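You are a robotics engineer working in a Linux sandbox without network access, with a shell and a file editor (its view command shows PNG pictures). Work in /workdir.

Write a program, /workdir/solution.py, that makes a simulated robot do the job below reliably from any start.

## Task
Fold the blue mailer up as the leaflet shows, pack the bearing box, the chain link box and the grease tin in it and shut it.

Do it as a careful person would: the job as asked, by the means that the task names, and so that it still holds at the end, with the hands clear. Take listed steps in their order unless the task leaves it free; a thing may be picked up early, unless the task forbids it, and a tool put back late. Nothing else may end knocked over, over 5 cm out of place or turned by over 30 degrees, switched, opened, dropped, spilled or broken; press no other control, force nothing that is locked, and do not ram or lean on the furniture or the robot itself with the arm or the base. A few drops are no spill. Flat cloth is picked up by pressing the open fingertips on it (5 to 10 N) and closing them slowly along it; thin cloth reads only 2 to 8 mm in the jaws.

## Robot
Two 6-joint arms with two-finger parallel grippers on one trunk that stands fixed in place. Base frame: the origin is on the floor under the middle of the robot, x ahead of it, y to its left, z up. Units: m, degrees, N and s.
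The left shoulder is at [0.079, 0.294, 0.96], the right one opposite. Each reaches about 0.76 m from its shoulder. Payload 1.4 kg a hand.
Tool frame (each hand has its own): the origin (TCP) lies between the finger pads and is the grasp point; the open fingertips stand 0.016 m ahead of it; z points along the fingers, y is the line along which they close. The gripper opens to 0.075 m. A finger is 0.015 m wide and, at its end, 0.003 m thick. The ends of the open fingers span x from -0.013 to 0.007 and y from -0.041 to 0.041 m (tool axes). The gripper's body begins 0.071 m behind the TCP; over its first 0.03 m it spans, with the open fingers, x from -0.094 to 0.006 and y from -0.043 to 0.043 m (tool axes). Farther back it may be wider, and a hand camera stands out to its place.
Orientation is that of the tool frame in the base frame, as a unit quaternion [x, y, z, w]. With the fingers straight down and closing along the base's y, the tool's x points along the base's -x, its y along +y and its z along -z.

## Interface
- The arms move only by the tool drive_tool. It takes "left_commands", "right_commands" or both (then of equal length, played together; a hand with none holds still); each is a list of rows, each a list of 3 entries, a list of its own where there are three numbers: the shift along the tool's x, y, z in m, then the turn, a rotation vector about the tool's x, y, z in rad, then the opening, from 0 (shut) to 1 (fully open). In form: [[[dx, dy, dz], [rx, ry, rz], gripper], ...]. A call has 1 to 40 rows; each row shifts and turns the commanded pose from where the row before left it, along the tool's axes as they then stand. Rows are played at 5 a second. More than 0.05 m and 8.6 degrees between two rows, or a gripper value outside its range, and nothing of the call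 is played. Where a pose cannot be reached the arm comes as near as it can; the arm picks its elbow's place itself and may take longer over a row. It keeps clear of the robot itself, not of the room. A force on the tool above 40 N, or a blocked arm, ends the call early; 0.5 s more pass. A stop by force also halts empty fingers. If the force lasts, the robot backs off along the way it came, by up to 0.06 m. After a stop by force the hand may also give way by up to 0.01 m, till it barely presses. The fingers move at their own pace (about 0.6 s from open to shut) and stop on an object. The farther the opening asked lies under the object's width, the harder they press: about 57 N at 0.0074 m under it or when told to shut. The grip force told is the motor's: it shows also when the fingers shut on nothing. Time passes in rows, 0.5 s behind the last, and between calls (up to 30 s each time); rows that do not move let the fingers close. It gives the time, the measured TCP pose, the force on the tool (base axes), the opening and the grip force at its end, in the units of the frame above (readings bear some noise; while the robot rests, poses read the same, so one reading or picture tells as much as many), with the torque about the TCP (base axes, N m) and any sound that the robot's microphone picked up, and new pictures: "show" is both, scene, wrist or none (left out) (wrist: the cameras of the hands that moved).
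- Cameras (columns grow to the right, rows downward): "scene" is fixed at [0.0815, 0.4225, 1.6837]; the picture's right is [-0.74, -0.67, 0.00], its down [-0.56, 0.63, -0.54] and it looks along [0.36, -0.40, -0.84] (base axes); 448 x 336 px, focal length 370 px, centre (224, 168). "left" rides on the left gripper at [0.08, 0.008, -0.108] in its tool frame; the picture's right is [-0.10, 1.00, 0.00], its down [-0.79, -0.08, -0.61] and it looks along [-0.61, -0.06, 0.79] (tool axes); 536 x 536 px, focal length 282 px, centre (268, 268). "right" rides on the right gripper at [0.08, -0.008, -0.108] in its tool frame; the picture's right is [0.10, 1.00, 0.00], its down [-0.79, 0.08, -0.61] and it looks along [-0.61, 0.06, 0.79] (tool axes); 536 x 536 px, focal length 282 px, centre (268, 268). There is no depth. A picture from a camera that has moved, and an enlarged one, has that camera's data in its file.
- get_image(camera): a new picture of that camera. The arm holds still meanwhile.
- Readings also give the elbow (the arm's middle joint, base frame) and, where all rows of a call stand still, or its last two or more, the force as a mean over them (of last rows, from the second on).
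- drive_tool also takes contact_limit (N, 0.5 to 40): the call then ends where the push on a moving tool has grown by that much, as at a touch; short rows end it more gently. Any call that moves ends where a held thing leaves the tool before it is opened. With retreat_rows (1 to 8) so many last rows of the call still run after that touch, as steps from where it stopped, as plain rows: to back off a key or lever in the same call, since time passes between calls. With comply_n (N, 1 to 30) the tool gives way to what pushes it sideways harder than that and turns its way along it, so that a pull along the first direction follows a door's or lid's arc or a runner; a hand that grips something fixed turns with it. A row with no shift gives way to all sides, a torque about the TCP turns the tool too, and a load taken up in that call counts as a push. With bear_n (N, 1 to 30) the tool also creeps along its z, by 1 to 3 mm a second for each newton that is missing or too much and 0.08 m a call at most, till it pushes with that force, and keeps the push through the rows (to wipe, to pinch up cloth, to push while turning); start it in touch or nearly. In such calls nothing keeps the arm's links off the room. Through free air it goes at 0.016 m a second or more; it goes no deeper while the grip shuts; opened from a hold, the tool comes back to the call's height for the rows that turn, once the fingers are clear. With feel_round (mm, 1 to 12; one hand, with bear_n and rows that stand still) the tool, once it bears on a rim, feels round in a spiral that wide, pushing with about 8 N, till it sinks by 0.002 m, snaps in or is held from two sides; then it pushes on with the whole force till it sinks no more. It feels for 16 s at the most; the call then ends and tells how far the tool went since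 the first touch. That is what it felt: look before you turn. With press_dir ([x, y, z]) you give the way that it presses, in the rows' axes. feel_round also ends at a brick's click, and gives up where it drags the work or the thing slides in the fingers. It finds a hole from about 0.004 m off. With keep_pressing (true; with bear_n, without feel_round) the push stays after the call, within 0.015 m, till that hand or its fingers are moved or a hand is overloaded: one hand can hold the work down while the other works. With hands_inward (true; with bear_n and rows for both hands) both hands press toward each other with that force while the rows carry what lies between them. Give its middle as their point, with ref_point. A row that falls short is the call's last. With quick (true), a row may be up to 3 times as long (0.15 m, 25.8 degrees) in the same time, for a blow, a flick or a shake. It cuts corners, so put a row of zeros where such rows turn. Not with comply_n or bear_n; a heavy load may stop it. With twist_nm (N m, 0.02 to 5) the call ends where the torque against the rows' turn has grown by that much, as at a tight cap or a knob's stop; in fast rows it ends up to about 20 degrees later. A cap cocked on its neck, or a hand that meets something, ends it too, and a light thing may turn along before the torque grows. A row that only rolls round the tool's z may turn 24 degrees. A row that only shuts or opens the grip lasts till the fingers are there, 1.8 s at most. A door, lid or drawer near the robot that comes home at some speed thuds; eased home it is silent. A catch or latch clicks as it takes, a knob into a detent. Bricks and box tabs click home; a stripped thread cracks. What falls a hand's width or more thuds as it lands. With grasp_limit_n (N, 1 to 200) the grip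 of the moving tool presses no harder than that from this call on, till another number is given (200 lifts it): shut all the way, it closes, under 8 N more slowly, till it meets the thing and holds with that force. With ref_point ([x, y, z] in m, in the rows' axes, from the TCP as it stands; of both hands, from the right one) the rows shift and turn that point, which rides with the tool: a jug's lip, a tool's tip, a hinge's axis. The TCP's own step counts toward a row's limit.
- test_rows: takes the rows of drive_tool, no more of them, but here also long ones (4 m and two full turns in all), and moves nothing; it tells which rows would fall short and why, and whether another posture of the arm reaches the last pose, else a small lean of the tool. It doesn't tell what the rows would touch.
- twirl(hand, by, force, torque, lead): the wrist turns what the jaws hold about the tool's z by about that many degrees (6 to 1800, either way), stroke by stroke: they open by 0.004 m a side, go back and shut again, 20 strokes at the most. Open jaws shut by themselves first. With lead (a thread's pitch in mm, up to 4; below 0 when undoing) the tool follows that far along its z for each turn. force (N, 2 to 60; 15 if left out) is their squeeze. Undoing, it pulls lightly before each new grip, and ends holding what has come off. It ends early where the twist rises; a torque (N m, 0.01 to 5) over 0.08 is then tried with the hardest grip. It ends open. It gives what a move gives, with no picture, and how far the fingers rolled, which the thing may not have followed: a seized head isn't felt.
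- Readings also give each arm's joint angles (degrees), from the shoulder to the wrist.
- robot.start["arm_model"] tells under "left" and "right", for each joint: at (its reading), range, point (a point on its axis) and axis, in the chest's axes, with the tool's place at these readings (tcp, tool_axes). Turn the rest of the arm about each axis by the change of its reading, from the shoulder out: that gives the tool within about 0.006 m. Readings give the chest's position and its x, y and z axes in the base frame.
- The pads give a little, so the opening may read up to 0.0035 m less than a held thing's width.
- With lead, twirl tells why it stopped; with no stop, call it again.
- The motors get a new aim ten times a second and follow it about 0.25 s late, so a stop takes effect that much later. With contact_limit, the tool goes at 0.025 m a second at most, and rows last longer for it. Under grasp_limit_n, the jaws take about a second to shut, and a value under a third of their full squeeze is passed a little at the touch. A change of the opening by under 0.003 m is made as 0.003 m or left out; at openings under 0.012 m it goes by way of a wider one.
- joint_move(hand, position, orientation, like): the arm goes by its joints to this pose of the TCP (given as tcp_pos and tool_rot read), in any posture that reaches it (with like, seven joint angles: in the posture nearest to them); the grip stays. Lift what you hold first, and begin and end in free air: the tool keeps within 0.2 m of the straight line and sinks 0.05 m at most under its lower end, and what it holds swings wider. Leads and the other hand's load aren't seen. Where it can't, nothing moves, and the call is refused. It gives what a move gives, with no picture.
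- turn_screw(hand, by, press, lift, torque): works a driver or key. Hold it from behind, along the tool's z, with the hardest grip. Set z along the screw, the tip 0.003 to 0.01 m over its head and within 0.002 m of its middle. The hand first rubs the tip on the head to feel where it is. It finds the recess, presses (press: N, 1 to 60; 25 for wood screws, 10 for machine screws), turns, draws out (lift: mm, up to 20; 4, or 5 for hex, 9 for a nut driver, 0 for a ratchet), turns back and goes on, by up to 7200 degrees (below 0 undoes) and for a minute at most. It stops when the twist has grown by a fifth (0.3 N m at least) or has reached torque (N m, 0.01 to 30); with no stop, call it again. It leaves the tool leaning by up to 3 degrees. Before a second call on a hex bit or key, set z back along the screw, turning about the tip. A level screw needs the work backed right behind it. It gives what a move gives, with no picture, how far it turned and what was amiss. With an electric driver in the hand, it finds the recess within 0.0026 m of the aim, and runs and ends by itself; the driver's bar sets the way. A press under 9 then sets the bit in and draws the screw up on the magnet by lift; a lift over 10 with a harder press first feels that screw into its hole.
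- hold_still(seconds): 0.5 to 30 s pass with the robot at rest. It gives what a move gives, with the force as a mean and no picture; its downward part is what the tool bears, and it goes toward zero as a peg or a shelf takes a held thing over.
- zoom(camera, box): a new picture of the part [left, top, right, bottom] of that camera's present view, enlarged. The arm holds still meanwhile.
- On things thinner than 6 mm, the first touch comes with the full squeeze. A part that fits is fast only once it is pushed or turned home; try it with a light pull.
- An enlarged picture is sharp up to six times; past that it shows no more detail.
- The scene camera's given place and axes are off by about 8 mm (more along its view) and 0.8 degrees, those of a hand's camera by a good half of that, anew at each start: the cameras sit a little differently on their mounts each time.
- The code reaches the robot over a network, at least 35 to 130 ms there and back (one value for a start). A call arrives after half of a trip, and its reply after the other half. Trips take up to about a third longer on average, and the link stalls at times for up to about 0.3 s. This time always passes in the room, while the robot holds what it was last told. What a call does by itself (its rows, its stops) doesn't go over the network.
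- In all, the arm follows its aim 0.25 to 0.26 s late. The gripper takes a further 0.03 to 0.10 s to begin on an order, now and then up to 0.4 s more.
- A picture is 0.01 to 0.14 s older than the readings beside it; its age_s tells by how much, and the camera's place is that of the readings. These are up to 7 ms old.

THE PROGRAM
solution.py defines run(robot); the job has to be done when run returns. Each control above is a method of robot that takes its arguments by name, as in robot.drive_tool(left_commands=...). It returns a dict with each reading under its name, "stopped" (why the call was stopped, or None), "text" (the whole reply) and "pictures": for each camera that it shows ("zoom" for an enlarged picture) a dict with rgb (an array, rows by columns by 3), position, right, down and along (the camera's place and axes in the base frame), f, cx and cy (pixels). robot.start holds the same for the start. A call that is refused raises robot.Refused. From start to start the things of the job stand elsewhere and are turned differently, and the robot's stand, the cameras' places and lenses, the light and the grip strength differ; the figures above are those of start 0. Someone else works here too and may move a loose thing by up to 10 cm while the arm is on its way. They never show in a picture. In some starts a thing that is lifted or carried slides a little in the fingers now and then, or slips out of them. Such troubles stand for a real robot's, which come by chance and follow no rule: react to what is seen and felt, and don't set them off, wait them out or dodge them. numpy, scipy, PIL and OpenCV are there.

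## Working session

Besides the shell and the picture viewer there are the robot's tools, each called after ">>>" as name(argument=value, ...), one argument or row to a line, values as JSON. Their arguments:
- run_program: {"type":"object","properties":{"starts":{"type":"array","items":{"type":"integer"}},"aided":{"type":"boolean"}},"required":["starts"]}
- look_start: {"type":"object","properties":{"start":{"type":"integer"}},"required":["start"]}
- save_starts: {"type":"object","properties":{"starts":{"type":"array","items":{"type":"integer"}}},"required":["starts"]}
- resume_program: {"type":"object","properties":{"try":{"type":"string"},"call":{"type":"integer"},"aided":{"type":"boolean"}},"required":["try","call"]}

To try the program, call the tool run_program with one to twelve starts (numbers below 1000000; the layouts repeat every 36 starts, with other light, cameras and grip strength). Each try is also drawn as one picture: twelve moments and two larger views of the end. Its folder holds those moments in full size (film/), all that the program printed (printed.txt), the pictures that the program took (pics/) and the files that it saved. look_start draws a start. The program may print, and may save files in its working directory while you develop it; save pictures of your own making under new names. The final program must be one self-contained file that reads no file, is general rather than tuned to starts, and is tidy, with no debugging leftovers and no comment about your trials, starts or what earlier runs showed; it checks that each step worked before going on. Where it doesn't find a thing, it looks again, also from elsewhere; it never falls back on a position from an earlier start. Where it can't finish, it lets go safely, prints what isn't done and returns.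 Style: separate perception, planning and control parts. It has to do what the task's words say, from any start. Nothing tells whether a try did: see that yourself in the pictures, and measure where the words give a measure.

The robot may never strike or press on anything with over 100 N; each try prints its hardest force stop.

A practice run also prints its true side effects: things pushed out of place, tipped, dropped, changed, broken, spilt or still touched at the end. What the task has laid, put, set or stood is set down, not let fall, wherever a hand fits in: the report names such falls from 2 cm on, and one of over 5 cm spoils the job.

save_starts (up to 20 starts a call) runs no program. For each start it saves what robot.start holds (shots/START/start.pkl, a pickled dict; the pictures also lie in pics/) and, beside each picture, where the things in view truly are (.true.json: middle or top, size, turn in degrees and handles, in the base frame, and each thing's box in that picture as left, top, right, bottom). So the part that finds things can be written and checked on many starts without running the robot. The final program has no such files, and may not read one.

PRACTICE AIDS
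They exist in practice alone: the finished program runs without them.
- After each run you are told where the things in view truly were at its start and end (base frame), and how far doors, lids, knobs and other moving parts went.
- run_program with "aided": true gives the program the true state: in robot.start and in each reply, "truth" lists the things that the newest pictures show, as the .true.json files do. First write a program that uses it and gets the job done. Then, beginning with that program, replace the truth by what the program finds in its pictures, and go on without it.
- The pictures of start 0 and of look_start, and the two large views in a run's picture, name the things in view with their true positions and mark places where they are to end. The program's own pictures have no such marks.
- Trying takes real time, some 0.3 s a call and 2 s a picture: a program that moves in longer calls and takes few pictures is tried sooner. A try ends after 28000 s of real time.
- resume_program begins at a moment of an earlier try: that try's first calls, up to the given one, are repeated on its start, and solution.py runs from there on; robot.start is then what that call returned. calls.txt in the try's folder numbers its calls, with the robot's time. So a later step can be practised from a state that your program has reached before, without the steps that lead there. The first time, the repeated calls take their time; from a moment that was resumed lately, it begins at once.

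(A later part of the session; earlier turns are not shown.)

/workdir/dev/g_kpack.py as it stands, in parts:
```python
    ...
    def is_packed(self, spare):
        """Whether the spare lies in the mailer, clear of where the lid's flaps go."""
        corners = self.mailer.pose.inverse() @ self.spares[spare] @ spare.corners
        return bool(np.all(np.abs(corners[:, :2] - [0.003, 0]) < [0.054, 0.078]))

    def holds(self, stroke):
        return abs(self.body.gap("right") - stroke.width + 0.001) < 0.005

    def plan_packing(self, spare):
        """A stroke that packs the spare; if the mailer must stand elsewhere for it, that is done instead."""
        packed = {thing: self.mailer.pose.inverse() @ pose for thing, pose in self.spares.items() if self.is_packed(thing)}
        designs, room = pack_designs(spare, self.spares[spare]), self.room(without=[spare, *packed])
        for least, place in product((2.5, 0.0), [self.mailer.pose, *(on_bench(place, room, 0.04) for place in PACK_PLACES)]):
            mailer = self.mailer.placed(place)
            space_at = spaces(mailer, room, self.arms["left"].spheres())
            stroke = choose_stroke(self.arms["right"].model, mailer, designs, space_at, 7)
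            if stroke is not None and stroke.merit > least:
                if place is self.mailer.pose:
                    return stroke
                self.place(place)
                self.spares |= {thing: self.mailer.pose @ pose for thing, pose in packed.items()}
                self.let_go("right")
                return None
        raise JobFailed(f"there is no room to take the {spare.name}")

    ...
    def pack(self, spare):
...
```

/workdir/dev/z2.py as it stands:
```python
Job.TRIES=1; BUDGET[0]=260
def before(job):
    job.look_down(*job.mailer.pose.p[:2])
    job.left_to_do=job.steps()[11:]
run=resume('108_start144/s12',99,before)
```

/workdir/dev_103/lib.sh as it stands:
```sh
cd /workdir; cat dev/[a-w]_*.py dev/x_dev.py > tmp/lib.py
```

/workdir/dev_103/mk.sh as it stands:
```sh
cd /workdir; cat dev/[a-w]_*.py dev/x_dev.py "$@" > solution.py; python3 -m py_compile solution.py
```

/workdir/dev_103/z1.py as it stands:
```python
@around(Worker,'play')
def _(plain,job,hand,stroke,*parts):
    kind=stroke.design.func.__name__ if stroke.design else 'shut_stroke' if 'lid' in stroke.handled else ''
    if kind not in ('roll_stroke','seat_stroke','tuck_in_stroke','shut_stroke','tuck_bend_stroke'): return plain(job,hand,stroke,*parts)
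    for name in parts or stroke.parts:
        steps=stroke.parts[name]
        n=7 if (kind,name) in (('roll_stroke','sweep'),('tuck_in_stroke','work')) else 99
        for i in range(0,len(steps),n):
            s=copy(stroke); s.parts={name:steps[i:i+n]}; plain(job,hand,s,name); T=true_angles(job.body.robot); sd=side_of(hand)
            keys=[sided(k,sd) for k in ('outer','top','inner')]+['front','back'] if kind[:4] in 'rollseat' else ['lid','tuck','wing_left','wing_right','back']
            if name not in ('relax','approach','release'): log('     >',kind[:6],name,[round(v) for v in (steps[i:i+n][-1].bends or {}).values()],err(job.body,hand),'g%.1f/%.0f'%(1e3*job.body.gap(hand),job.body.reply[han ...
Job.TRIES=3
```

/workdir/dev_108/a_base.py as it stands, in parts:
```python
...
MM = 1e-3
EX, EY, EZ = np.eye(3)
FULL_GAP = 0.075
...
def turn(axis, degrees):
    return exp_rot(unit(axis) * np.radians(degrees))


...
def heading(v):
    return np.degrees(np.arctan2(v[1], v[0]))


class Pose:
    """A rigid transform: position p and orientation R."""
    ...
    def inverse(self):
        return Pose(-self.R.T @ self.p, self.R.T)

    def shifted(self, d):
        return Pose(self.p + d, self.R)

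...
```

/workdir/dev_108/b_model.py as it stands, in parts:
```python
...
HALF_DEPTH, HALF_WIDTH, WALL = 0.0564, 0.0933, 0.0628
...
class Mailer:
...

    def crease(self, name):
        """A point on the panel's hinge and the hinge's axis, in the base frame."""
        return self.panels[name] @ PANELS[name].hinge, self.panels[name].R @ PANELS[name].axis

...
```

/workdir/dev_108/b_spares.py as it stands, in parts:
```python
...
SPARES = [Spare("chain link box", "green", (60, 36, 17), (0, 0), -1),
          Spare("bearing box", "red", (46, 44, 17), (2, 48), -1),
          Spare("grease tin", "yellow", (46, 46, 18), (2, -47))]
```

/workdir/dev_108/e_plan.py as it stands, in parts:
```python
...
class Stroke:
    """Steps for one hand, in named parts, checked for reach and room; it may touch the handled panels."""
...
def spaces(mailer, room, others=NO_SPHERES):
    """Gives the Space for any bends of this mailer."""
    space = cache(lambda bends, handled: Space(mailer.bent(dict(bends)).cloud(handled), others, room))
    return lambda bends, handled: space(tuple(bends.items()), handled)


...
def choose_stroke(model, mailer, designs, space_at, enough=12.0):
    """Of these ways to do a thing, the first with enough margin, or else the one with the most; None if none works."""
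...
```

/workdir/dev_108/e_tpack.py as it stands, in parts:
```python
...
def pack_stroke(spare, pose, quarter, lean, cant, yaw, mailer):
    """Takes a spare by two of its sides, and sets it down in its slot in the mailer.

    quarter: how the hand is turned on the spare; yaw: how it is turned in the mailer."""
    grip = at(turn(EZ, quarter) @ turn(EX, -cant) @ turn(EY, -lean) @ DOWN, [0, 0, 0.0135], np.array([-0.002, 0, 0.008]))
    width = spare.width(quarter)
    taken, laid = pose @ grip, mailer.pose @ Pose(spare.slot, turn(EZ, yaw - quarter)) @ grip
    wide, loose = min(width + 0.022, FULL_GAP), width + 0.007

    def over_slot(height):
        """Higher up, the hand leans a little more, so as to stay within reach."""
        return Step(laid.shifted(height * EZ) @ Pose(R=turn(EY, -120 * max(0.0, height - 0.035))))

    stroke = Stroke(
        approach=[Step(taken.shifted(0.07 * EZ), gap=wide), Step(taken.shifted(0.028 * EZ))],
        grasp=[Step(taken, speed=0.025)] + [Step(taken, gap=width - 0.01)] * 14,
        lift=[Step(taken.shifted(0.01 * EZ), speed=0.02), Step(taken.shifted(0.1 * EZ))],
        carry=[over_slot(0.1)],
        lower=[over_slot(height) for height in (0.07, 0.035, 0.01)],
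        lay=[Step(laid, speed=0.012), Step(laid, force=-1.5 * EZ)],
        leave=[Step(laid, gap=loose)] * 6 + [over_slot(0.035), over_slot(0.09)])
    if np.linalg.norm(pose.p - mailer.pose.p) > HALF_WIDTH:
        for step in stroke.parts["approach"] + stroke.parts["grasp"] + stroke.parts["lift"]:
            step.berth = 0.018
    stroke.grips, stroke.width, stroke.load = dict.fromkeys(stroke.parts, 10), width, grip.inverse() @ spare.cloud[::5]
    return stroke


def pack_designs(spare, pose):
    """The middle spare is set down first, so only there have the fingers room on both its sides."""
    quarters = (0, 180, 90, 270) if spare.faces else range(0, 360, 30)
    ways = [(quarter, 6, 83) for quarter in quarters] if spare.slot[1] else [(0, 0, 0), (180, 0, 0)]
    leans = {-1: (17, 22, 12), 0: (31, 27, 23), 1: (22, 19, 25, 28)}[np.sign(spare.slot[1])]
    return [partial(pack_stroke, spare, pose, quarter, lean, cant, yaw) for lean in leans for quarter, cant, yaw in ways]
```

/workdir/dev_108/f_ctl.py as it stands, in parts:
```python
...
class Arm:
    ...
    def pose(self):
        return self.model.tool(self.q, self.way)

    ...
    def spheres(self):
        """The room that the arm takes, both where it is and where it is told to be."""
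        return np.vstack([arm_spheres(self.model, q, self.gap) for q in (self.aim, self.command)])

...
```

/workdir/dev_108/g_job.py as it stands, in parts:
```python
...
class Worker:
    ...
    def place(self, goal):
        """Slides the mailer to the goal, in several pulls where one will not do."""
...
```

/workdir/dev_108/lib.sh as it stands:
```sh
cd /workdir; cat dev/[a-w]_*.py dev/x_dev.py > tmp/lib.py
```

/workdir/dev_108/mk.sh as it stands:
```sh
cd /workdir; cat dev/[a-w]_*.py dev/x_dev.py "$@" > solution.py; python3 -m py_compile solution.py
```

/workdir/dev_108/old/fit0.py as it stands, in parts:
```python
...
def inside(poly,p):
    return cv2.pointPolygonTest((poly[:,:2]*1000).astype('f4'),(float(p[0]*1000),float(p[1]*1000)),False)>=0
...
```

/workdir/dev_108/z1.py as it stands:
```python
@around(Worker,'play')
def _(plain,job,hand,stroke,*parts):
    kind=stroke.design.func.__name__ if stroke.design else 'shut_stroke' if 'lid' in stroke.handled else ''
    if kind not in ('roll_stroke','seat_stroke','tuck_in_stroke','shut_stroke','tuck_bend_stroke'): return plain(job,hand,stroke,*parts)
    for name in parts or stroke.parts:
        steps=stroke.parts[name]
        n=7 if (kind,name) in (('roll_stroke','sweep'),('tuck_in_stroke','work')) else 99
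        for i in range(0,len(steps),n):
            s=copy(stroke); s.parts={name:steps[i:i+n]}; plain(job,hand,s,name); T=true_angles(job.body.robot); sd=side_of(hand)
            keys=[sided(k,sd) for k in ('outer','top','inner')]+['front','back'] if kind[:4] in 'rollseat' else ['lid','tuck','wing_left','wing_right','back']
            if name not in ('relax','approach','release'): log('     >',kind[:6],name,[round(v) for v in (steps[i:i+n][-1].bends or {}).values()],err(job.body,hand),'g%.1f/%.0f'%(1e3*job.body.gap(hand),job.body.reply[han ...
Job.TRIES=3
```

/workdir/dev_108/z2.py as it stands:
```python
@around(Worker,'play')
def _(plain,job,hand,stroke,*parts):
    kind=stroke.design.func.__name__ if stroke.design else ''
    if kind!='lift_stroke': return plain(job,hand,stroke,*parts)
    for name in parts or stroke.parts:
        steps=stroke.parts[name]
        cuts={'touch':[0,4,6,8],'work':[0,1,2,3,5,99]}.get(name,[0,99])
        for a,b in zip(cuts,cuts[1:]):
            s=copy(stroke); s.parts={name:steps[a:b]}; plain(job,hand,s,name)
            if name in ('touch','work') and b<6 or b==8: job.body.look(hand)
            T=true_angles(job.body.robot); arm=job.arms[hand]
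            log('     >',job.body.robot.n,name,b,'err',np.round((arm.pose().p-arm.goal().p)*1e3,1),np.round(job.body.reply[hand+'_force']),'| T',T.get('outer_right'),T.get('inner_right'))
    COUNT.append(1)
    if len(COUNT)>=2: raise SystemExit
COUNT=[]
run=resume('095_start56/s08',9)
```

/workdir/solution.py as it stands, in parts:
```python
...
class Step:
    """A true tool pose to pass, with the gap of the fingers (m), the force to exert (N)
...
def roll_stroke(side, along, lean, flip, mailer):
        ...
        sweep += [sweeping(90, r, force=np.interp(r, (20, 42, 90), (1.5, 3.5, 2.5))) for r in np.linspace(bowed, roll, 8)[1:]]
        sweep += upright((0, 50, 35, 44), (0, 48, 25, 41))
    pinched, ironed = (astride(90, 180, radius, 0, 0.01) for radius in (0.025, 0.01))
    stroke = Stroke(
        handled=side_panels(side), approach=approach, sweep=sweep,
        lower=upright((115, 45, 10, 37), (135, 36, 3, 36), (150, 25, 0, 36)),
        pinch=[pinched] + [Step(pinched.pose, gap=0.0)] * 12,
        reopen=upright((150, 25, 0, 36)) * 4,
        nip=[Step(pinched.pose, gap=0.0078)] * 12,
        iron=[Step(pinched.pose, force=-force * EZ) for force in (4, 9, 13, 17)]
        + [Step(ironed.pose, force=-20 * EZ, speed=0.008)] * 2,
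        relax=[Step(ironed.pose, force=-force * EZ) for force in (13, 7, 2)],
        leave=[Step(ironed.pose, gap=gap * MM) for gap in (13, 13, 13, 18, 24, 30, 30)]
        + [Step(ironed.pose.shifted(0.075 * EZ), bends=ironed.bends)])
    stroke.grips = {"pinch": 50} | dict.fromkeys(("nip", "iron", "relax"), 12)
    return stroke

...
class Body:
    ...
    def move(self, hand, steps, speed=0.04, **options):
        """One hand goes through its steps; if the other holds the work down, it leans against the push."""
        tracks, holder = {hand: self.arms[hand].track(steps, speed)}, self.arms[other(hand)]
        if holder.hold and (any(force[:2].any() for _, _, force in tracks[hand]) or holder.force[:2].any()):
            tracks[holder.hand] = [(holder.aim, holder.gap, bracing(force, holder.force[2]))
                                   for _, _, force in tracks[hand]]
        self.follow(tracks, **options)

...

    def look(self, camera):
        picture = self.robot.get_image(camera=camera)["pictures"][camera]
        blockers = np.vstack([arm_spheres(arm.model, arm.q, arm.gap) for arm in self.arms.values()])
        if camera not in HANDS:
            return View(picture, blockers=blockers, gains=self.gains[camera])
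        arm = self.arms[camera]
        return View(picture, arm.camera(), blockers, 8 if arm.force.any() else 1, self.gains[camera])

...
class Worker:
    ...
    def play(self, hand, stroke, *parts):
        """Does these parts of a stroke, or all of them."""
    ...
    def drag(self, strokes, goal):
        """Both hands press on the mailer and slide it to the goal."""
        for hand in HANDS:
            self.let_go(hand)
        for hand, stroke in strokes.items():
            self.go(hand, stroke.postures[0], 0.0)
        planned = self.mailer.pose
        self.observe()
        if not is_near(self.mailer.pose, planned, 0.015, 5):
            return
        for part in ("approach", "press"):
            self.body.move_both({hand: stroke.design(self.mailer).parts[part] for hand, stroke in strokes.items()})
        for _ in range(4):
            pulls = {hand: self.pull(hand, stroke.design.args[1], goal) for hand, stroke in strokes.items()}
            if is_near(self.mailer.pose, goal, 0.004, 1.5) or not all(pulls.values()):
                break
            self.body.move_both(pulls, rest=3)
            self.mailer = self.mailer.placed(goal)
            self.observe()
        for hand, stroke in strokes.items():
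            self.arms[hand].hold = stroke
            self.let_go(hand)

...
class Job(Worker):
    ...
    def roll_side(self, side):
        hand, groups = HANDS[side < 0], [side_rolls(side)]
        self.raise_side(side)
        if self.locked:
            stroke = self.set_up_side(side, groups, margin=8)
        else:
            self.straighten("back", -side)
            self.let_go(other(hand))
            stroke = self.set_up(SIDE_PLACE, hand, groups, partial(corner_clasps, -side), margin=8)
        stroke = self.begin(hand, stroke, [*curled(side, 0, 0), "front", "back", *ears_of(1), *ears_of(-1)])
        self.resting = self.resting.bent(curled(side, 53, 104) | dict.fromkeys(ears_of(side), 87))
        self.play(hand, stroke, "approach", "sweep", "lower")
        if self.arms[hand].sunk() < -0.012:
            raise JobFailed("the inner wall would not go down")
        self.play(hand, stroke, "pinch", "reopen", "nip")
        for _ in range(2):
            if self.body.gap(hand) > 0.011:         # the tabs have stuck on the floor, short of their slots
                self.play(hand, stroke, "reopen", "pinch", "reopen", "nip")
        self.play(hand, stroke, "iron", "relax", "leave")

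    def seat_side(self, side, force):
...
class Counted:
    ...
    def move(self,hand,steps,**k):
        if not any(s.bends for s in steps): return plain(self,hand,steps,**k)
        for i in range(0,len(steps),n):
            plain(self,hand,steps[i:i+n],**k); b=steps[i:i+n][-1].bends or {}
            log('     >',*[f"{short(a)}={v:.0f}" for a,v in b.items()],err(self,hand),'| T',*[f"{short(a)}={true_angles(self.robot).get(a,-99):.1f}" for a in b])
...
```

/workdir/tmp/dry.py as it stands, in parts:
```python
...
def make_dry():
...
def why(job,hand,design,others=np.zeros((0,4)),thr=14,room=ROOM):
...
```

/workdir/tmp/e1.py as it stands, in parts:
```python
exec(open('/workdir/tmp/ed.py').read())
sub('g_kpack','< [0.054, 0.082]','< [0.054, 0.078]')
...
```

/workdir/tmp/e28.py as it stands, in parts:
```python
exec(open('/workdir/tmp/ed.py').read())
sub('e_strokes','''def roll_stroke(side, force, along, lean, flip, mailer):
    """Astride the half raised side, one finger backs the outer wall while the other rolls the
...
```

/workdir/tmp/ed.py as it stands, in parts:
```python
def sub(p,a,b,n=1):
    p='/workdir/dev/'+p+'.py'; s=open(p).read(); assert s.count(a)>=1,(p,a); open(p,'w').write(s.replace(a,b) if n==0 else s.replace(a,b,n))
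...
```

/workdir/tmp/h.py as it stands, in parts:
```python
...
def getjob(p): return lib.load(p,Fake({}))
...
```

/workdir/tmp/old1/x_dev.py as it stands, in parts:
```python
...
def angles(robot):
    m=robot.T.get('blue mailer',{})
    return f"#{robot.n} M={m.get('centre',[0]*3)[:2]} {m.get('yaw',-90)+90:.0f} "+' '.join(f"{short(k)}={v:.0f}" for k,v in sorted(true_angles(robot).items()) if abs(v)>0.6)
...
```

>>> resume_program(
  try="101_start94",
  call=324,
  aided=true,
)

```text
start 94: the program ran to its end; ended at 1057 s after 59 calls; force stops 0; side effects: spares mailer front is still touched; spares mailer right side is still touched; spares mailer right inner is still touched; picture: runs/109_start94/film.png
truly, at the start (base frame, m): blue mailer middle [0.364, 0.139, 0.741], turned -87.0 degrees; bearing box middle [0.376, -0.298, 0.752], turned -177.0 degrees; blue mailer inside top [0.368, 0.14, 0.743], turned -87.0 degrees; chain link box middle [0.377, -0.224, 0.752], turned 176.0 degrees; grease tin middle [0.378, -0.152, 0.753], turned 180.0 degrees; spares tray middle [0.377, -0.224, 0.745], turned 180.0 degrees; blue mailer right inner wall middle [0.373, -0.054, 0.741], turned to 0.0 degrees (shut 90.0, open 0.0); blue mailer right wall top middle [0.372, -0.02, 0.741], turned to 0.0 degrees (shut 90.0, open 0.0); blue mailer right outer wall middle [0.37, 0.015, 0.741], turned to -0.0 degrees (shut 90.0, open 0.0); mailer leaflet middle [0.611, -0.228, 0.873], turned -86.0 degrees; blue mailer front wall middle [0.277, 0.135, 0.741], turned to 0.0 degrees (shut 90.0, open 0.0); blue mailer right front ear middle [0.283, 0.021, 0.741], turned to -0.0 degrees (shut 90.0, open 0.0); blue mailer right back ear middle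 [0.456, 0.029, 0.741], turned to 0.0 degrees (shut 90.0, open 0.0); blue mailer left front ear middle [0.272, 0.25, 0.741], turned to -0.0 degrees (shut 90.0, open 0.0); blue mailer left outer wall middle [0.358, 0.264, 0.741], turned to -0.0 degrees (shut 90.0, open 0.0); blue mailer back wall middle [0.452, 0.143, 0.741], turned to -0.0 degrees (shut 90.0, open 0.0)
truly, at the end (base frame, m): blue mailer middle [0.387, 0.242, 0.742], turned -91.0 degrees; bearing box middle [0.376, -0.298, 0.752], turned -177.0 degrees; blue mailer inside top [0.391, 0.242, 0.744], turned -91.0 degrees; chain link box middle [0.377, -0.224, 0.752], turned 176.0 degrees; grease tin middle [0.378, -0.152, 0.753], turned 180.0 degrees; blue mailer right front ear middle [0.353, 0.152, 0.773], turned to 89.6 degrees (shut 90.0, open 0.0); blue mailer right outer wall middle [0.385, 0.149, 0.774], turned to 90.0 degrees (shut 90.0, open 0.0); blue mailer right inner wall middle [0.385, 0.155, 0.775], turned to 97.8 degrees (shut 90.0, open 0.0); blue mailer left front ear middle [0.356, 0.333, 0.772], turned to 89.2 degrees (shut 90.0, open 0.0); blue mailer right wall top middle [0.385, 0.152, 0.806], turned to 82.6 degrees (shut 90.0, open 0.0); blue mailer right back ear middle [0.417, 0.151, 0.773], turned to 89.6 degrees (shut 90.0, open 0.0); blue mailer front wall middle [0.329, 0.243, 0.773], turned to 88.8 degrees (shut 90.0, open 0.0); blue mailer left outer wall middle [0.388, 0.36, 0.762], turned to 39.0 degrees (shut 90.0, open 0.0); blue mailer left back ear middle [0.42, 0.333, 0.773], turned to 86.1 degrees (shut 90.0, open 0.0); blue mailer left wall top middle [0.388, 0.387, 0.784], turned to 3.9 degrees (shut 90.0, open 0.0); blue mailer left inner wall middle [0.388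, 0.412, 0.808], turned to 1.3 degrees (shut 90.0, open 0.0)
truly, parts that move: blue mailer right inner wall turns from 90 (shut) to 0 (open) degrees: 0 at the start, -0.2 to 111.1 on the way, 97.8 at the end; blue mailer right wall top turns from 90 (shut) to 0 (open) degrees: 0 at the start, -0.2 to 99.1 on the way, 82.6 at the end; blue mailer right outer wall turns from 90 (shut) to 0 (open) degrees: -0 at the start, -2.2 to 90.4 on the way, 90 at the end; blue mailer front wall turns from 90 (shut) to 0 (open) degrees: 0 at the start, 0 to 149.7 on the way, 88.8 at the end; blue mailer right front ear turns from 90 (shut) to 0 (open) degrees: -0 at the start, -29.6 to 170.6 on the way, 89.6 at the end; blue mailer right back ear turns from 90 (shut) to 0 (open) degrees: 0 at the start, -35.4 to 169.9 on the way, 89.6 at the end; blue mailer left front ear turns from 90 (shut) to 0 (open) degrees: -0 at the start, -32.5 to 166.2 on the way, 89.2 at the end; blue mailer left outer wall turns from 90 (shut) to 0 (open) degrees: -0 at the start, -0 to 83.9 on the way, 39 at the end
```

```bash
cd /workdir; grep "^  X \|EXC\|FAIL" runs/109_start94/log.txt | cut -c1-130
```

```text
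  X 353 start g8.7/36 c0 T 90.3 68.9 111.1
  X 355 nip lim200 gap0.0078 g9.0/11 c0 T 89.9 72.8 107.3
  X 357 nip lim12 gap0.0078 g8.7/36 c0 T 90.3 77.2 103.1
  X 359 nip lim200 gap0.0084 g9.3/9 c0 T 89.8 77.6 102.6
  X 361 nip lim25 gap0.0078 g8.7/35 c0 T 90.1 78.6 101.7
  X 363 nip lim200 gap0.0078 g9.3/12 c2 T 89.9 79.5 100.8
  X 365 nip lim12 gap0.0078 g9.3/8 c2 T 90.1 80.0 100.3
  X 367 nip lim200 gap0.0084 g9.3/9 c2 T 89.7 80.4 99.9
  X 369 nip lim25 gap0.0078 g9.0/28 c2 T 90.3 81.3 99.0
  X 371 nip lim200 gap0.0078 g8.7/30 c2 T 90.0 81.3 99.1
  X 373 nip lim12 gap0.0078 g8.7/35 c2 T 90.0 81.5 98.9
  X 375 nip lim200 gap0.0084 g9.3/7 c2 T 89.8 82.2 98.2
  X 377 nip lim25 gap0.0078 g9.3/14 c2 T 90.3 82.3 98.1
  X 379 nip lim200 gap0.0078 g9.3/9 c2 T 90.0 82.6 97.8
  X 380 hold200 g9.3/8 c2 T 90.0 82.6 97.8
  X 381 hold12 g9.3/9 c2 T 90.0 82.6 97.8
  X 382 hold200 g9.3/9 c2 T 90.0 82.6 97.8
  X 383 hold12 g9.3/8 c2 T 90.0 82.6 97.8
```

```bash
cd /workdir; cat > tmp/e2.py <<'EOF'
exec(open('/workdir/tmp/ed.py').read())
sub('e_strokes','nip=[Step(pinched.pose, gap=0.0078)] * 12','nip=[Step(pinched.pose, gap=0.008)] * 12')
sub('f_ctl','''    def look(self, camera):''','''    def squeeze(self, hand):
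        return self.reply[hand + "_finger_force"]

    def look(self, camera):''')
sub('g_job','''        self.play(hand, stroke, "iron", "relax", "leave")
''','''        for _ in range(4):
            if self.body.squeeze(hand) > 16:        # the jaws have gone too far for the wall to slide between them
                self.play(hand, stroke, "reopen")
                self.body.move(hand, stroke.parts["nip"], grasp_limit_n=200)
        self.play(hand, stroke, "iron", "relax", "leave")
''')
EOF
python3 tmp/e2.py; sh dev/mk.sh dev/z1.py dev/z2.py; python3 -c "import ast;ast.parse(open('solution.py').read())"
```

```text
(no output)
```

>>> resume_program(
  try="108_start144",
  call=447,
  aided=true,
)

```text
start 144: the program ran to its end; ended at 1217 s after 5 calls; force stops 0; side effects: none; picture: runs/110_start144/film.png
truly, at the start (base frame, m): blue mailer middle [0.488, 0.246, 0.741], turned -85.0 degrees; bearing box middle [0.511, -0.099, 0.752], turned -27.0 degrees; blue mailer inside top [0.492, 0.246, 0.743], turned -85.0 degrees; chain link box middle [0.473, -0.162, 0.752], turned -34.0 degrees; grease tin middle [0.436, -0.224, 0.753], turned -31.0 degrees; blue mailer right front ear middle [0.412, 0.124, 0.741], turned to -0.0 degrees (shut 90.0, open 0.0); blue mailer front wall middle [0.401, 0.238, 0.741], turned to 0.0 degrees (shut 90.0, open 0.0); blue mailer right outer wall middle [0.499, 0.121, 0.741], turned to -0.0 degrees (shut 90.0, open 0.0); blue mailer right wall top middle [0.502, 0.087, 0.741], turned to 0.0 degrees (shut 90.0, open 0.0); blue mailer right inner wall middle [0.505, 0.053, 0.741], turned to 0.0 degrees (shut 90.0, open 0.0); blue mailer left front ear middle [0.392, 0.353, 0.741],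 turned to -0.0 degrees (shut 90.0, open 0.0); blue mailer right back ear middle [0.584, 0.139, 0.741], turned to 0.0 degrees (shut 90.0, open 0.0); blue mailer left outer wall middle [0.477, 0.37, 0.741], turned to -0.0 degrees (shut 90.0, open 0.0); blue mailer back wall middle [0.576, 0.254, 0.741], turned to -0.0 degrees (shut 90.0, open 0.0); spares tray middle [0.473, -0.162, 0.745], turned -31.0 degrees; blue mailer left wall top middle [0.474, 0.405, 0.741], turned to 0.0 degrees (shut 90.0, open 0.0)
truly, at the end (base frame, m): blue mailer middle [0.381, 0.152, 0.741], turned -90.0 degrees; bearing box middle [0.385, 0.208, 0.751], turned 85.0 degrees; blue mailer inside top [0.385, 0.152, 0.743], turned -90.0 degrees; chain link box middle [0.378, 0.152, 0.751], turned -2.0 degrees; grease tin middle [0.383, 0.104, 0.752], turned 111.0 degrees; blue mailer left lid wing middle [0.439, 0.257, 0.86], turned to 0.0 degrees (shut 90.0, open 0.0); blue mailer left wall top middle [0.38, 0.242, 0.805], turned to 80.4 degrees (shut 90.0, open 0.0); blue mailer left outer wall middle [0.38, 0.245, 0.773], turned to 89.6 degrees (shut 90.0, open 0.0); blue mailer left inner wall middle [0.38, 0.238, 0.775], turned to 98.8 degrees (shut 90.0, open 0.0); blue mailer tuck flap middle [0.442, 0.152, 0.942], turned to -0.0 degrees (shut 90.0, open 0.0); spares tray middle [0.473, -0.162, 0.745], turned -31.0 degrees; blue mailer lid middle [0.439, 0.152, 0.859], turned to -1.0 degrees (shut 90.0, open 0.0); blue mailer front wall middle [0.323, 0.151, 0.773], turned to 89.1 degrees (shut 90.0, open 0.0); blue mailer right lid wing middle [0.44, 0.047, 0.86], turned to 0.2 degrees (shut 90.0, open 0.0); blue mailer back wall middle [0.437, 0.152, 0.773], turned to 89.4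 degrees (shut 90.0, open 0.0); blue mailer right wall top middle [0.381, 0.061, 0.805], turned to 80.9 degrees (shut 90.0, open 0.0)
truly, parts that move: blue mailer right front ear turns from 90 (shut) to 0 (open) degrees: -0 at the start, -30.9 to 167.4 on the way, 89.5 at the end; blue mailer front wall turns from 90 (shut) to 0 (open) degrees: 0 at the start, 0 to 150 on the way, 89.1 at the end; blue mailer right outer wall turns from 90 (shut) to 0 (open) degrees: -0 at the start, -2.9 to 90.4 on the way, 89.6 at the end; blue mailer right wall top turns from 90 (shut) to 0 (open) degrees: 0 at the start, -0.6 to 98.8 on the way, 80.9 at the end; blue mailer right inner wall turns from 90 (shut) to 0 (open) degrees: 0 at the start, -0.7 to 109.4 on the way, 98.3 at the end; blue mailer left front ear turns from 90 (shut) to 0 (open) degrees: -0 at the start, -34 to 170.4 on the way, 89.5 at the end; blue mailer right back ear turns from 90 (shut) to 0 (open) degrees: 0 at the start, -35.9 to 172 on the way, 89.5 at the end; blue mailer left outer wall turns from 90 (shut) to 0 (open) degrees: -0 at the start, -0 to 90.4 on the way, 89.6 at the end
```

```bash
cd /workdir; cut -c1-400 runs/110_start144/log.txt
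```

```text
      #448 M=[0.381, 0.152, 0.741] 0 t0
  spare#449 ch [0.37  0.149] d[-8. -3.] 0
  spare#449 be [0.377 0.204] d[-8. -4.] -1
  spare#449 gr [0.377 0.099] d[-6. -5.] 0
STAGE s11 pack the spares #449 t1211
  spare#451 ch [0.371 0.149] d[-7. -3.] -1
  spare#451 be [0.378 0.206] d[-7. -2.] 1
  spare#451 gr [0.376 0.099] d[-7. -5.] 0
plan R NONE pack_stroke 
plan R NONE pack_stroke 
plan R NONE pack_stroke 
plan R NONE pack_stroke 
plan R NONE pack_stroke 
plan R NONE pack_stroke 
plan R NONE pack_stroke 
plan R NONE pack_stroke 
plan R NONE pack_stroke 
plan R NONE pack_stroke 
plan R NONE pack_stroke 
plan R NONE pack_stroke 
plan R NONE pack_stroke 
plan R NONE pack_stroke 
plan R NONE pack_stroke 
plan R NONE pack_stroke 
FAIL there is no room to take the bearing box ['work', 'attempt', 'pack_all', 'pack', 'plan_packing']
EXC JobFailed('there is no room to take the bearing box') [('work', 2576), ('attempt', 2585), ('pack_all', 2857), ('pack', 2834), ('plan_packing', 2790)]
```

```bash
cd /workdir; sh dev/lib.sh; cat tmp/dry.py | head -50; grep -n "^class Stroke" -A62 dev/e_plan.py; grep -n "^def choose_stroke" -A32 dev/e_plan.py; grep -n "^def spaces" -A14 dev/e_plan.py
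```

```text
from h import *
def _call(body,control,**k):
    body.robot.n+=1
    if control=='drive_tool': body.robot.t+=.2*len(k.get('left_commands') or k['right_commands'])+.6
    for a in body.arms.values():
        a.q=a.aim.copy()
        c=lib.body_clearance(a.chain,a.command,a.gap)
        if c<-.002: lib.log('BODY',a.hand,round(c,3))
    return dict(stopped=None,text='')
def make_dry():
    Body._call=_call; Body.settle=lambda *a,**k:None; Arm.learn_lag=lambda *a:None; Arm.pose=Arm.goal
    def observe(job,*a,**k):
        job.rivals=[]; A=job.mailer.angles; r=job.chance.uniform
        b={n:r(76,80) for n in ('front','back') if A['ear_'+n+'_left']>58 and 83<A[n]!=87 and not job.locked and A['outer_right']<20}
        b|={n:r(40,47) for n in ('outer_left','outer_right') if A[n]==44}|{n:r(4,7) for n in ('inner_left','inner_right') if 3.5<A[n]<3.9}
        job.mailer=job.mailer.bent(b)
    Worker.observe=observe; Worker.glance=lambda *a,**k:None; Body.look=lambda b,h:h; lib.save=lambda *a:None
    for n in ('drag','slide'):
        @around(Worker,n)
        def _(plain,job,strokes,goal): plain(job,strokes,goal); r=job.chance.uniform(-1,1,3); job.mailer=job.mailer.placed(Pose(job.mailer.pose.p+[.004*r[0],.004*r[1],0],turn(EZ,1.5*r[2])@job.mailer.pose.R))
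    Job.holds=lambda job,s:True; Job.TRIES=1
    lib.find_spare=lambda v,s:lib.JOB[0].true[s]
    Body.gap=lambda *a:0.009
    @around(Job,'roll_side')
    def _(plain,job,side): plain(job,side); job.body.clicks=2
    @around(Job,'lay_in')
    def _(plain,job,stroke):
        r=plain(job,stroke); s=stroke.design.args[0]; job.true[s]=job.mailer.pose@Pose(s.slot,turn(EZ,stroke.design.args[-1])); return r
REAL=np.r_[np.radians([.15,.2,.4,2.2,1.4,1.8,.15,.15,.1]),.005,.003,.003,np.zeros(18)]
def fresh(k,seed=0,jitter=0,scale=.8):
    st,T=start_of(k); job=Job(Fake(st)); rng=np.random.default_rng(1000*k+seed)
    for a in job.arms.values(): a.model.errors=ArmModel.PRIOR+REAL*np.clip(rng.normal(size=30),-2,2); a.aim=a.q=a.command=PARKED[a.hand].copy()
    m=T['blue mailer']; d=rng.uniform(-1,1,2)*jitter
    job.mailer=Mailer(bench_place(m['centre'][0]+d[0],m['centre'][1]+d[1],m['yaw']+90))
    job.true={s:Pose([*T[s.name]['centre'][:2],SPARE_LEVEL],turn(EZ,T[s.name]['yaw'])) for s in SPARES if s.name in T}
    from edges import EDGE; job.bench=Room(EDGE[k]); job.left_to_do.pop(0); return job
def why(job,hand,design,others=np.zeros((0,4)),thr=14,room=ROOM):
    model=job.arms[hand].model; s=design(job.mailer); q=None; gap=0; bends={}; out=[]
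    for part,steps in s.parts.items():
      for k,st in enumerate(steps):
        if not st.fits: out.append(f'{part}{k}:unfit')
        q2=find_posture(model,st.pose,q)
        if q2 is None:
            qq,miss=model.solve(st.pose,q if q is not None else np.r_[0,.6,1.5,1,1.5,0]); out.append(f'{part}{k}:IK{np.degrees(qq).round().astype(int).tolist()}'); q=qq; continue
        q=q2; gap=gap if st.gap is None else st.gap; bends=st.bends or bends
        S=arm_spheres(model,q,gap); B=job.mailer.bent(bends); n=len(HAND_SPHERES)
        best=min(((cKDTree(B.panels[nm]@p.cloud).query(S[FINGER_END:,:3])[0]-.0015-S[FINGER_END:,3]).min(),nm,int((cKDTree(B.panels[nm]@p.cloud).query(S[FINGER_END:,:3])[0]-S[FINGER_END:,3]).argmin())+FINGER_END) for nm,p in PANELS.items() if nm not in s.handled)
        nm=lambda i:str((HAND_SPHERES[i,:3]*1e3).round().astype(int).tolist()).replace(' ','') if i<n else f'link{i-n}'
        rc=room.clearance(S); rc[:FINGER_END]=3*rc[:FINGER_END]+.012
        lim=np.degrees(np.minimum(q-model.chain.limits[:,0],model.chain.limits[:,1]-q)); lim[2]=(np.degrees(q[2])-22)/1.5
184:class Stroke:
185-    """Steps for one hand, in named parts, checked for reach and room; it may touch the handled panels."""
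186-
187-    def __init__(self, handled=(), **parts):
188-        self.handled, self.parts, self.grips, self.clasps, self.design = handled, parts, {}, False, None
189-        self.postures, self.spheres, self.merit = [], [], -np.inf
190-
191-    def steps(self):
192-        return [step for part in self.parts.values() for step in part]
193-
194-    def rate(self, model, space_at, to_beat=-np.inf):
195-        """The merit is the least of all margins, in mm of room or degrees of joint range."""
196-        q, gap, bends, merit = None, 0.0, {}, np.inf
197-        for step in self.steps():
198-            gap, bends = gap if step.gap is None else step.gap, step.bends or bends
199-            space = space_at(bends, self.handled)
200-            q = find_posture(model, step.pose, q) if step.fits and step.foot > space.room.front else None
201-            if q is None:
202-                return
203-            spheres = arm_spheres(model, q, gap)
204-            room = space.clearance(spheres, touching=True, berth=step.berth)
205-            self.postures.append(q)
206-            self.spheres.append(spheres)
207-            command = q + model.chain.lead(q, step.force)
208-            if step.force.any():
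209-                self.spheres.append(arm_spheres(model, command, gap))
210-                room = min(room, space.arm_clearance(self.spheres[-1]))
211-            merit = min(merit, room / MM + 6, body_clearance(model.chain, command, gap) / MM,
212-                        joint_margin(model, q), (np.degrees(q[2]) - 22) / 1.5)
213-            if merit <= to_beat:
214-                return
215-        self.merit = merit
216-
217-    def push(self):
218-        """The strongest level force."""
219-        return max((step.force for step in self.steps()), key=lambda force: np.linalg.norm(force[:2]))
220-
221-    def swept(self):
222-        """Spheres round all the room that the arm takes on its way."""
223-        spheres = np.vstack(self.spheres)
224-        return spheres[np.unique(np.round(spheres / 0.004), axis=0, return_index=True)[1]]
225-
226-
227-def spaces(mailer, room, others=NO_SPHERES):
228-    """Gives the Space for any bends of this mailer."""
229-    space = cache(lambda bends, handled: Space(mailer.bent(dict(bends)).cloud(handled), others, room))
230-    return lambda bends, handled: space(tuple(bends.items()), handled)
231-
232-
233-def spaces_beside(mailer, room, work):
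234-    """Gives the Space that another hand's stroke, and the card that it moves, leave free."""
235-    shapes = [mailer.bent(dict(bends)) for bends in {tuple((step.bends or {}).items()) for step in work.steps()}]
236-    space = cache(lambda handled: Space(np.vstack([shape.cloud(handled) for shape in [mailer, *shapes]]), work.swept(), room))
237-    return lambda bends, handled: space(handled)
238-
239-
240-def drawn_up(design, mailer):
241-    """A design makes a stroke for a mailer; the stroke keeps its design."""
242-    stroke = design(mailer)
243-    stroke.design = design
244-    return stroke
245-
246-
247:def choose_stroke(model, mailer, designs, space_at, enough=12.0):
248-    """Of these ways to do a thing, the first with enough margin, or else the one with the most; None if none works."""
249-    best = None
250-    for design in designs:
251-        stroke = drawn_up(design, mailer)
252-        stroke.rate(model, space_at, best.merit if best else 0.0)
253-        if stroke.merit > (best.merit if best else 0.0):
254-            best = stroke
255-            if best.merit >= enough:
256-                break
257-    return best
258-
259-
260-def choose_from_groups(model, mailer, groups, space_at, margin=4.0):
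261-    """The best stroke of the first group that has one with this margin, or else of all; None if none works.
262-
263-    A group is a list of designs, or a function that makes one."""
264-    strokes = []
265-    for group in groups:
266-        stroke = choose_stroke(model, mailer, group(model, mailer, space_at) if callable(group) else group, space_at)
267-        if stroke and stroke.merit > margin:
268-            return stroke
269-        strokes += [stroke] if stroke else []
270-    return max(strokes, key=lambda stroke: stroke.merit, default=None)
271-
272-
227:def spaces(mailer, room, others=NO_SPHERES):
228-    """Gives the Space for any bends of this mailer."""
229-    space = cache(lambda bends, handled: Space(mailer.bent(dict(bends)).cloud(handled), others, room))
230-    return lambda bends, handled: space(tuple(bends.items()), handled)
231-
232-
233:def spaces_beside(mailer, room, work):
234-    """Gives the Space that another hand's stroke, and the card that it moves, leave free."""
235-    shapes = [mailer.bent(dict(bends)) for bends in {tuple((step.bends or {}).items()) for step in work.steps()}]
236-    space = cache(lambda handled: Space(np.vstack([shape.cloud(handled) for shape in [mailer, *shapes]]), work.swept(), room))
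237-    return lambda bends, handled: space(handled)
238-
239-
240-def drawn_up(design, mailer):
241-    """A design makes a stroke for a mailer; the stroke keeps its design."""
242-    stroke = design(mailer)
243-    stroke.design = design
244-    return stroke
245-
246-
247-def choose_stroke(model, mailer, designs, space_at, enough=12.0):
```

```bash
cd /workdir/tmp; sed -n 50,70p dry.py; cat > t7.py <<'EOF'
from dry import *
make_dry()
job=getjob('110_start144/s11'); sp=SPARES[1]; pose=job.spares[sp]
print(job.mailer.pose.p, heading(pose.R[:,0]), {k:round(v) for k,v in job.mailer.angles.items()})
room=job.room(without=SPARES)
for d in pack_designs(sp,pose):
    if d.args[2]==0: print(d.args[2:], why(job,'right',d,room=room))
EOF
python3 t7.py 2>&1 | cut -c1-700
```

```text
        lim=np.degrees(np.minimum(q-model.chain.limits[:,0],model.chain.limits[:,1]-q)); lim[2]=(np.degrees(q[2])-22)/1.5
        oc=sphere_distances(S,others)-Space.ARM_MARGIN
        c=[(best[0]*1e3+6,best[1]+nm(best[2])),(rc.min()*1e3+6,'room'+nm(rc.argmin())),(lim.min(),f'j{lim.argmin()}'),(body_clearance(model.chain,q+model.chain.lead(q,st.force),gap)*1e3,'body'),(oc.min()*1e3+6,'arm'+nm(oc.argmin()))]
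        out+=[f'{part}{k}:{w}={v:.0f}' for v,w in c if v<thr]
    seen=set(); out=[o for o in out if not (o.split(':')[1] in seen or seen.add(o.split(':')[1]))]
    print(show_args(design),'|',' '.join(out))
def upto(k,stage,seed=0,quiet=True):
    import os
    f=f'/workdir/tmp/st/{k}_{seed}_{stage}.pkl'
    if os.path.exists(f):
        job=pickle.load(open(f,'rb')); job.body.robot=Counted(Fake({})); job.left_to_do=job.steps()[stage:]; lib.JOB[:]=[job]
        for d in ('spares','tray','true'): setattr(job,d,{[s for s in SPARES if s.name==x.name][0]:v for x,v in getattr(job,d).items()})
        return job
    job=fresh(k,seed); lib.log=(lambda *a:None) if quiet else print; lib.STOP_AT[0]=stage
    try: job.work()
    except SystemExit: pass
    lib.log=print; lib.STOP_AT[0]=99
    r,l=job.body.robot,job.left_to_do; job.body.robot=job.left_to_do=None; os.makedirs('/workdir/tmp/st',exist_ok=True); pickle.dump(job,open(f,'wb')); job.body.robot,job.left_to_do=r,l
    return job
[0.3718 0.1506 0.743 ] 84.46809096971484 {'front': 89, 'back': 89, 'lid': 0, 'tuck': 0, 'ear_back_left': 90, 'ear_front_left': 90, 'outer_left': 90, 'inner_left': 90, 'wing_left': -3, 'ear_back_right': 90, 'ear_front_right': 90, 'outer_right': 90, 'inner_right': 90, 'wing_right': 0}
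pack bearing box 0 22 6 83 | approach0:IK[58, 88, 20, 75, 84, -26] approach1:IK[58, 84, 20, 62, 84, -26] grasp0:IK[58, 85, 20, 56, 84, -26] lift0:IK[58, 85, 20, 58, 84, -26] lift1:IK[58, 89, 20, 91, 84, -26] carry0:j2=13 lower0:j2=8 lower1:IK[58, 80, 20, 58, 85, -24] lower2:IK[58, 79, 24, 51, 85, -24] lay0:IK[58, 79, 26, 49, 85, -24] leave7:j2=11
(0, 22, 6, 83) None
pack bearing box 0 19 6 83 | approach0:IK[59, 92, 20, 91, 85, -26] approach1:IK[59, 93, 20, 91, 85, -26] grasp0:IK[59, 81, 20, 61, 85, -26] lift0:IK[59, 81, 20, 65, 85, -26] carry0:IK[58, 68, 26, 56, 82, -25] lower0:IK[58, 78, 20, 63, 84, -25] lower1:IK[59, 77, 20, 65, 86, -24] lower2:IK[59, 81, 20, 61, 86, -24] lay0:IK[59, 83, 20, 60, 86, -24] leave7:IK[58, 72, 21, 58, 83, -25]
(0, 19, 6, 83) None
pack bearing box 0 25 6 83 | approach0:IK[58, 77, 20, 60, 82, -26] approach1:tucklink0=10 approach1:j2=5 grasp0:j2=8 grasp1:inner_left[-43,7,-33]=9 lift0:j2=7 lift1:IK[58, 82, 20, 71, 82, -26] lower1:j2=10 lower2:tucklink0=14 lower2:j2=12 lay0:inner_right[88,0,-116]=11 lay0:j2=13 leave0:front[-5,10,-50]=10
(0, 25, 6, 83) None
pack bearing box 0 28 6 83 | approach0:lid[-68,-10,-50]=10 approach0:j2=9 approach1:wing_left[-68,-10,-50]=10 approach1:j2=14 grasp0:inner_right[88,0,-116]=4 lift0:tucklink0=11 lift1:IK[57, 69, 24, 55, 81, -26] lower2:inner_right[88,0,-116]=13 lay0:inner_right[88,0,-116]=3
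(0, 28, 6, 83) None
```

```bash
cd /workdir; cat > tmp/e3.py <<'EOF'
exec(open('/workdir/tmp/ed.py').read())
sub('g_kpack','''        packed = {thing: self.mailer.pose.inverse() @ pose for thing, pose in self.spares.items() if self.is_packed(thing)}
        designs, room = pack_designs(spare, self.spares[spare]), self.room(without=[spare, *packed])
''','''        inside = {thing: self.mailer.pose.inverse() @ pose for thing, pose in self.spares.items() if self.mailer.holds(pose.p)}
        room = self.room(without=[spare, *inside])
''')
sub('g_kpack','''            space_at = spaces(mailer, room, self.arms["left"].spheres())
            stroke = choose_stroke(self.arms["right"].model, mailer, designs, space_at, 7)
''','''            designs = pack_designs(spare, place @ inside[spare] if spare in inside else self.spares[spare])
            stroke = choose_stroke(self.arms["right"].model, mailer, designs, spaces(mailer, room, self.arms["left"].spheres()), 7)
''')
sub('g_kpack','for thing, pose in packed.items()}','for thing, pose in inside.items()}')
sub('b_model','''    def crease(self, name):''','''    def holds(self, point):
        """Whether the point is over the floor."""
        return bool(np.all(np.abs(self.pose.inverse() @ point)[:2] < [HALF_DEPTH, HALF_WIDTH]))

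    def crease(self, name):''')
s=open('/workdir/dev/e_tpack.py').read()
a=s.index('    wide, loose ='); b=s.index('    stroke.grips, stroke.width')
s=s[:a]+'''    inside = mailer.holds(pose.p)
    wide, loose = min(width + (0.014 if inside else 0.022), FULL_GAP), width + 0.007

    def over(place, height, **more):
        """High over the mailer, the hand leans a little more, so as to stay within reach."""
        lean = 120 * max(0.0, height - 0.035) * (inside or place is laid)
        return Step(place.shifted(height * EZ) @ Pose(R=turn(EY, -lean)), **more)

    stroke = Stroke(
        approach=[over(taken, 0.07, gap=wide), over(taken, 0.028)],
        grasp=[Step(taken, speed=0.025)] + [Step(taken, gap=width - 0.01)] * 14,
        lift=[over(taken, 0.01, speed=0.02), *[over(taken, 0.035)] * inside, over(taken, 0.1)],
        carry=[over(laid, 0.1)],
        lower=[over(laid, height) for height in (0.07, 0.035, 0.01)],
        lay=[Step(laid, speed=0.012), Step(laid, force=-1.5 * EZ)],
        leave=[Step(laid, gap=loose)] * 6 + [over(laid, 0.035), over(laid, 0.09)])
    if not inside:
        for step in stroke.parts["approach"] + stroke.parts["grasp"] + stroke.parts["lift"]:
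            step.berth = 0.018
'''+s[b:]
open('/workdir/dev/e_tpack.py','w').write(s)
EOF
python3 tmp/e3.py; sed -i 's/self.mailer.holds(/self.mailer.contains(/; ' dev/g_kpack.py; sed -i 's/mailer.holds(/mailer.contains(/' dev/e_tpack.py; sed -i 's/def holds(self, point)/def contains(self, point)/' dev/b_model.py; grep -n "HALF_DEPTH, HALF_WIDTH" dev/b_model.py | head -3; sh dev/lib.sh; cd tmp; cat > t7.py <<'EOF'
from dry import *
make_dry()
for name in sys.argv[1:]:
  for k,off,yaw in ((1,(4,56),84),(1,(6,60),90),(2,(2,-58),0),(0,(10,2),0)):
    job=getjob(name+'/s12'); sp=SPARES[k]; out=[]; lib.log=lambda *a:out.append(' '.join(map(str,a))); t=time.time()
    rel={s:Pose(s.slot,turn(EZ,83*(s is SPARES[1]))) for s in SPARES}; rel[sp]=Pose(np.r_[off,0]*MM,turn(EZ,yaw))
    lib.find_spare=lambda v,s:job.mailer.pose@rel[s]
    job.true={}; job.spares={s:job.mailer.pose@p for s,p in rel.items()}
    try: job.pack(sp); res='ok'
    except JobFailed as e: res=str(e)
    print(name,sp.name[:4],off,res,'%.0fs'%(time.time()-t),sum(o.startswith('slide') for o in out),[o[12:] for o in out if o.startswith('plan R pack')][-1:],flush=True)
EOF
python3 t7.py 108_start144 108_start146 108_start152 108_start158 108_start162 107_start115 2>&1 | cut -c1-300
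```

```text
7:HALF_DEPTH, HALF_WIDTH, WALL = 0.0564, 0.0933, 0.0628
159:        return bool(np.all(np.abs(self.pose.inverse() @ point)[:2] < [HALF_DEPTH, HALF_WIDTH]))
108_start144 bear (4, 56) ok 1s 0 ['bearing box 0 28 6 83 m3 ']
108_start144 bear (6, 60) ok 1s 0 ['bearing box 0 28 6 83 m3 ']
108_start144 grea (2, -58) ok 1s 0 ['grease tin 90 17 6 83 m5 ']
108_start144 chai (10, 2) ok 0s 0 []
108_start146 bear (4, 56) ok 1s 0 ['bearing box 0 25 6 83 m5 ']
108_start146 bear (6, 60) ok 1s 0 ['bearing box 0 25 6 83 m3 ']
108_start146 grea (2, -58) ok 1s 0 ['grease tin 90 17 6 83 m3 ']
108_start146 chai (10, 2) ok 0s 0 []
108_start152 bear (4, 56) ok 1s 0 ['bearing box 0 25 6 83 m5 ']
108_start152 bear (6, 60) ok 3s 1 ['bearing box 0 28 6 83 m3 ']
108_start152 grea (2, -58) ok 3s 1 ['grease tin 90 17 6 83 m8 ']
108_start152 chai (10, 2) ok 0s 0 []
108_start158 bear (4, 56) ok 1s 0 ['bearing box 0 25 6 83 m5 ']
108_start158 bear (6, 60) ok 1s 1 ['bearing box 0 28 6 83 m3 ']
108_start158 grea (2, -58) ok 2s 1 ['grease tin 90 17 6 83 m3 ']
108_start158 chai (10, 2) ok 0s 0 []
108_start162 bear (4, 56) ok 1s 0 ['bearing box 0 25 6 83 m5 ']
108_start162 bear (6, 60) ok 3s 1 ['bearing box 0 28 6 83 m3 ']
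108_start162 grea (2, -58) ok 3s 1 ['grease tin 90 17 6 83 m9 ']
108_start162 chai (10, 2) ok 0s 0 []
107_start115 bear (4, 56) ok 1s 0 ['bearing box 0 28 6 83 m3 ']
107_start115 bear (6, 60) ok 1s 0 ['bearing box 0 28 6 83 m3 ']
107_start115 grea (2, -58) ok 1s 0 ['grease tin 90 17 6 83 m8 ']
107_start115 chai (10, 2) ok 0s 0 []
```

```bash
cd /workdir; sh dev/mk.sh dev/z1.py dev/z2.py
```

```text
(no output)
```

>>> resume_program(
  try="108_start144",
  call=447,
  aided=true,
)

```text
start 144: the program ran to its end; ended at 1627 s after 119 calls; force stops 0; side effects: none; picture: runs/111_start144/film.png
truly, at the start (base frame, m): blue mailer middle [0.488, 0.246, 0.741], turned -85.0 degrees; bearing box middle [0.511, -0.099, 0.752], turned -27.0 degrees; blue mailer inside top [0.492, 0.246, 0.743], turned -85.0 degrees; chain link box middle [0.473, -0.162, 0.752], turned -34.0 degrees; grease tin middle [0.436, -0.224, 0.753], turned -31.0 degrees; blue mailer right front ear middle [0.412, 0.124, 0.741], turned to -0.0 degrees (shut 90.0, open 0.0); blue mailer front wall middle [0.401, 0.238, 0.741], turned to 0.0 degrees (shut 90.0, open 0.0); blue mailer right outer wall middle [0.499, 0.121, 0.741], turned to -0.0 degrees (shut 90.0, open 0.0); blue mailer right wall top middle [0.502, 0.087, 0.741], turned to 0.0 degrees (shut 90.0, open 0.0); blue mailer right inner wall middle [0.505, 0.053, 0.741], turned to 0.0 degrees (shut 90.0, open 0.0); blue mailer left front ear middle [0.392, 0.353, 0.741], turned to -0.0 degrees (shut 90.0, open 0.0); blue mailer right back ear middle [0.584, 0.139, 0.741], turned to 0.0 degrees (shut 90.0, open 0.0); blue mailer left outer wall middle [0.477, 0.37, 0.741], turned to -0.0 degrees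 (shut 90.0, open 0.0); blue mailer back wall middle [0.576, 0.254, 0.741], turned to -0.0 degrees (shut 90.0, open 0.0); spares tray middle [0.473, -0.162, 0.745], turned -31.0 degrees; blue mailer left wall top middle [0.474, 0.405, 0.741], turned to 0.0 degrees (shut 90.0, open 0.0)
truly, at the end (base frame, m): blue mailer middle [0.399, 0.118, 0.741], turned -111.0 degrees; spares tray middle [0.473, -0.162, 0.745], turned -31.0 degrees; blue mailer left wall top middle [0.43, 0.202, 0.805], turned to 80.5 degrees (shut 90.0, open 0.0); blue mailer left front ear middle [0.401, 0.213, 0.772], turned to 89.6 degrees (shut 90.0, open 0.0); blue mailer left outer wall middle [0.432, 0.205, 0.773], turned to 89.6 degrees (shut 90.0, open 0.0); blue mailer left inner wall middle [0.429, 0.199, 0.775], turned to 98.7 degrees (shut 90.0, open 0.0); blue mailer left lid wing middle [0.428, 0.193, 0.779], turned to 93.4 degrees (shut 90.0, open 0.0); blue mailer front wall middle [0.346, 0.138, 0.773], turned to 89.4 degrees (shut 90.0, open 0.0); blue mailer tuck flap middle [0.348, 0.136, 0.773], turned to 88.7 degrees (shut 90.0, open 0.0); blue mailer right wall top middle [0.367, 0.033, 0.805], turned to 81.1 degrees (shut 90.0, open 0.0); blue mailer lid middle [0.399, 0.117, 0.803], turned to 90.9 degrees (shut 90.0, open 0.0); blue mailer right outer wall middle [0.366, 0.03, 0.773], turned to 89.6 degrees (shut 90.0, open 0.0); blue mailer right inner wall middle [0.369, 0.037, 0.775], turned to 98.2 degrees (shut 90.0, open 0.0); blue mailer right lid wing middle [0.371, 0.041, 0.779], turned to 92.5 degrees (shut 90.0, open 0.0)
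truly, parts that move: blue mailer right front ear turns from 90 (shut) to 0 (open) degrees: -0 at the start, -0 to 89.5 on the way, 89.5 at the end; blue mailer front wall turns from 90 (shut) to 0 (open) degrees: 0 at the start, 0 to 89.4 on the way, 89.4 at the end; blue mailer right outer wall turns from 90 (shut) to 0 (open) degrees: -0 at the start, -0 to 89.7 on the way, 89.6 at the end; blue mailer right wall top turns from 90 (shut) to 0 (open) degrees: 0 at the start, 0 to 81.3 on the way, 81.1 at the end; blue mailer right inner wall turns from 90 (shut) to 0 (open) degrees: 0 at the start, 0 to 99.1 on the way, 98.2 at the end; blue mailer left front ear turns from 90 (shut) to 0 (open) degrees: -0 at the start, -0 to 90.1 on the way, 89.6 at the end; blue mailer right back ear turns from 90 (shut) to 0 (open) degrees: 0 at the start, 0 to 89.5 on the way, 89.5 at the end; blue mailer left outer wall turns from 90 (shut) to 0 (open) degrees: -0 at the start, -0 to 90.4 on the way, 89.6 at the end
```

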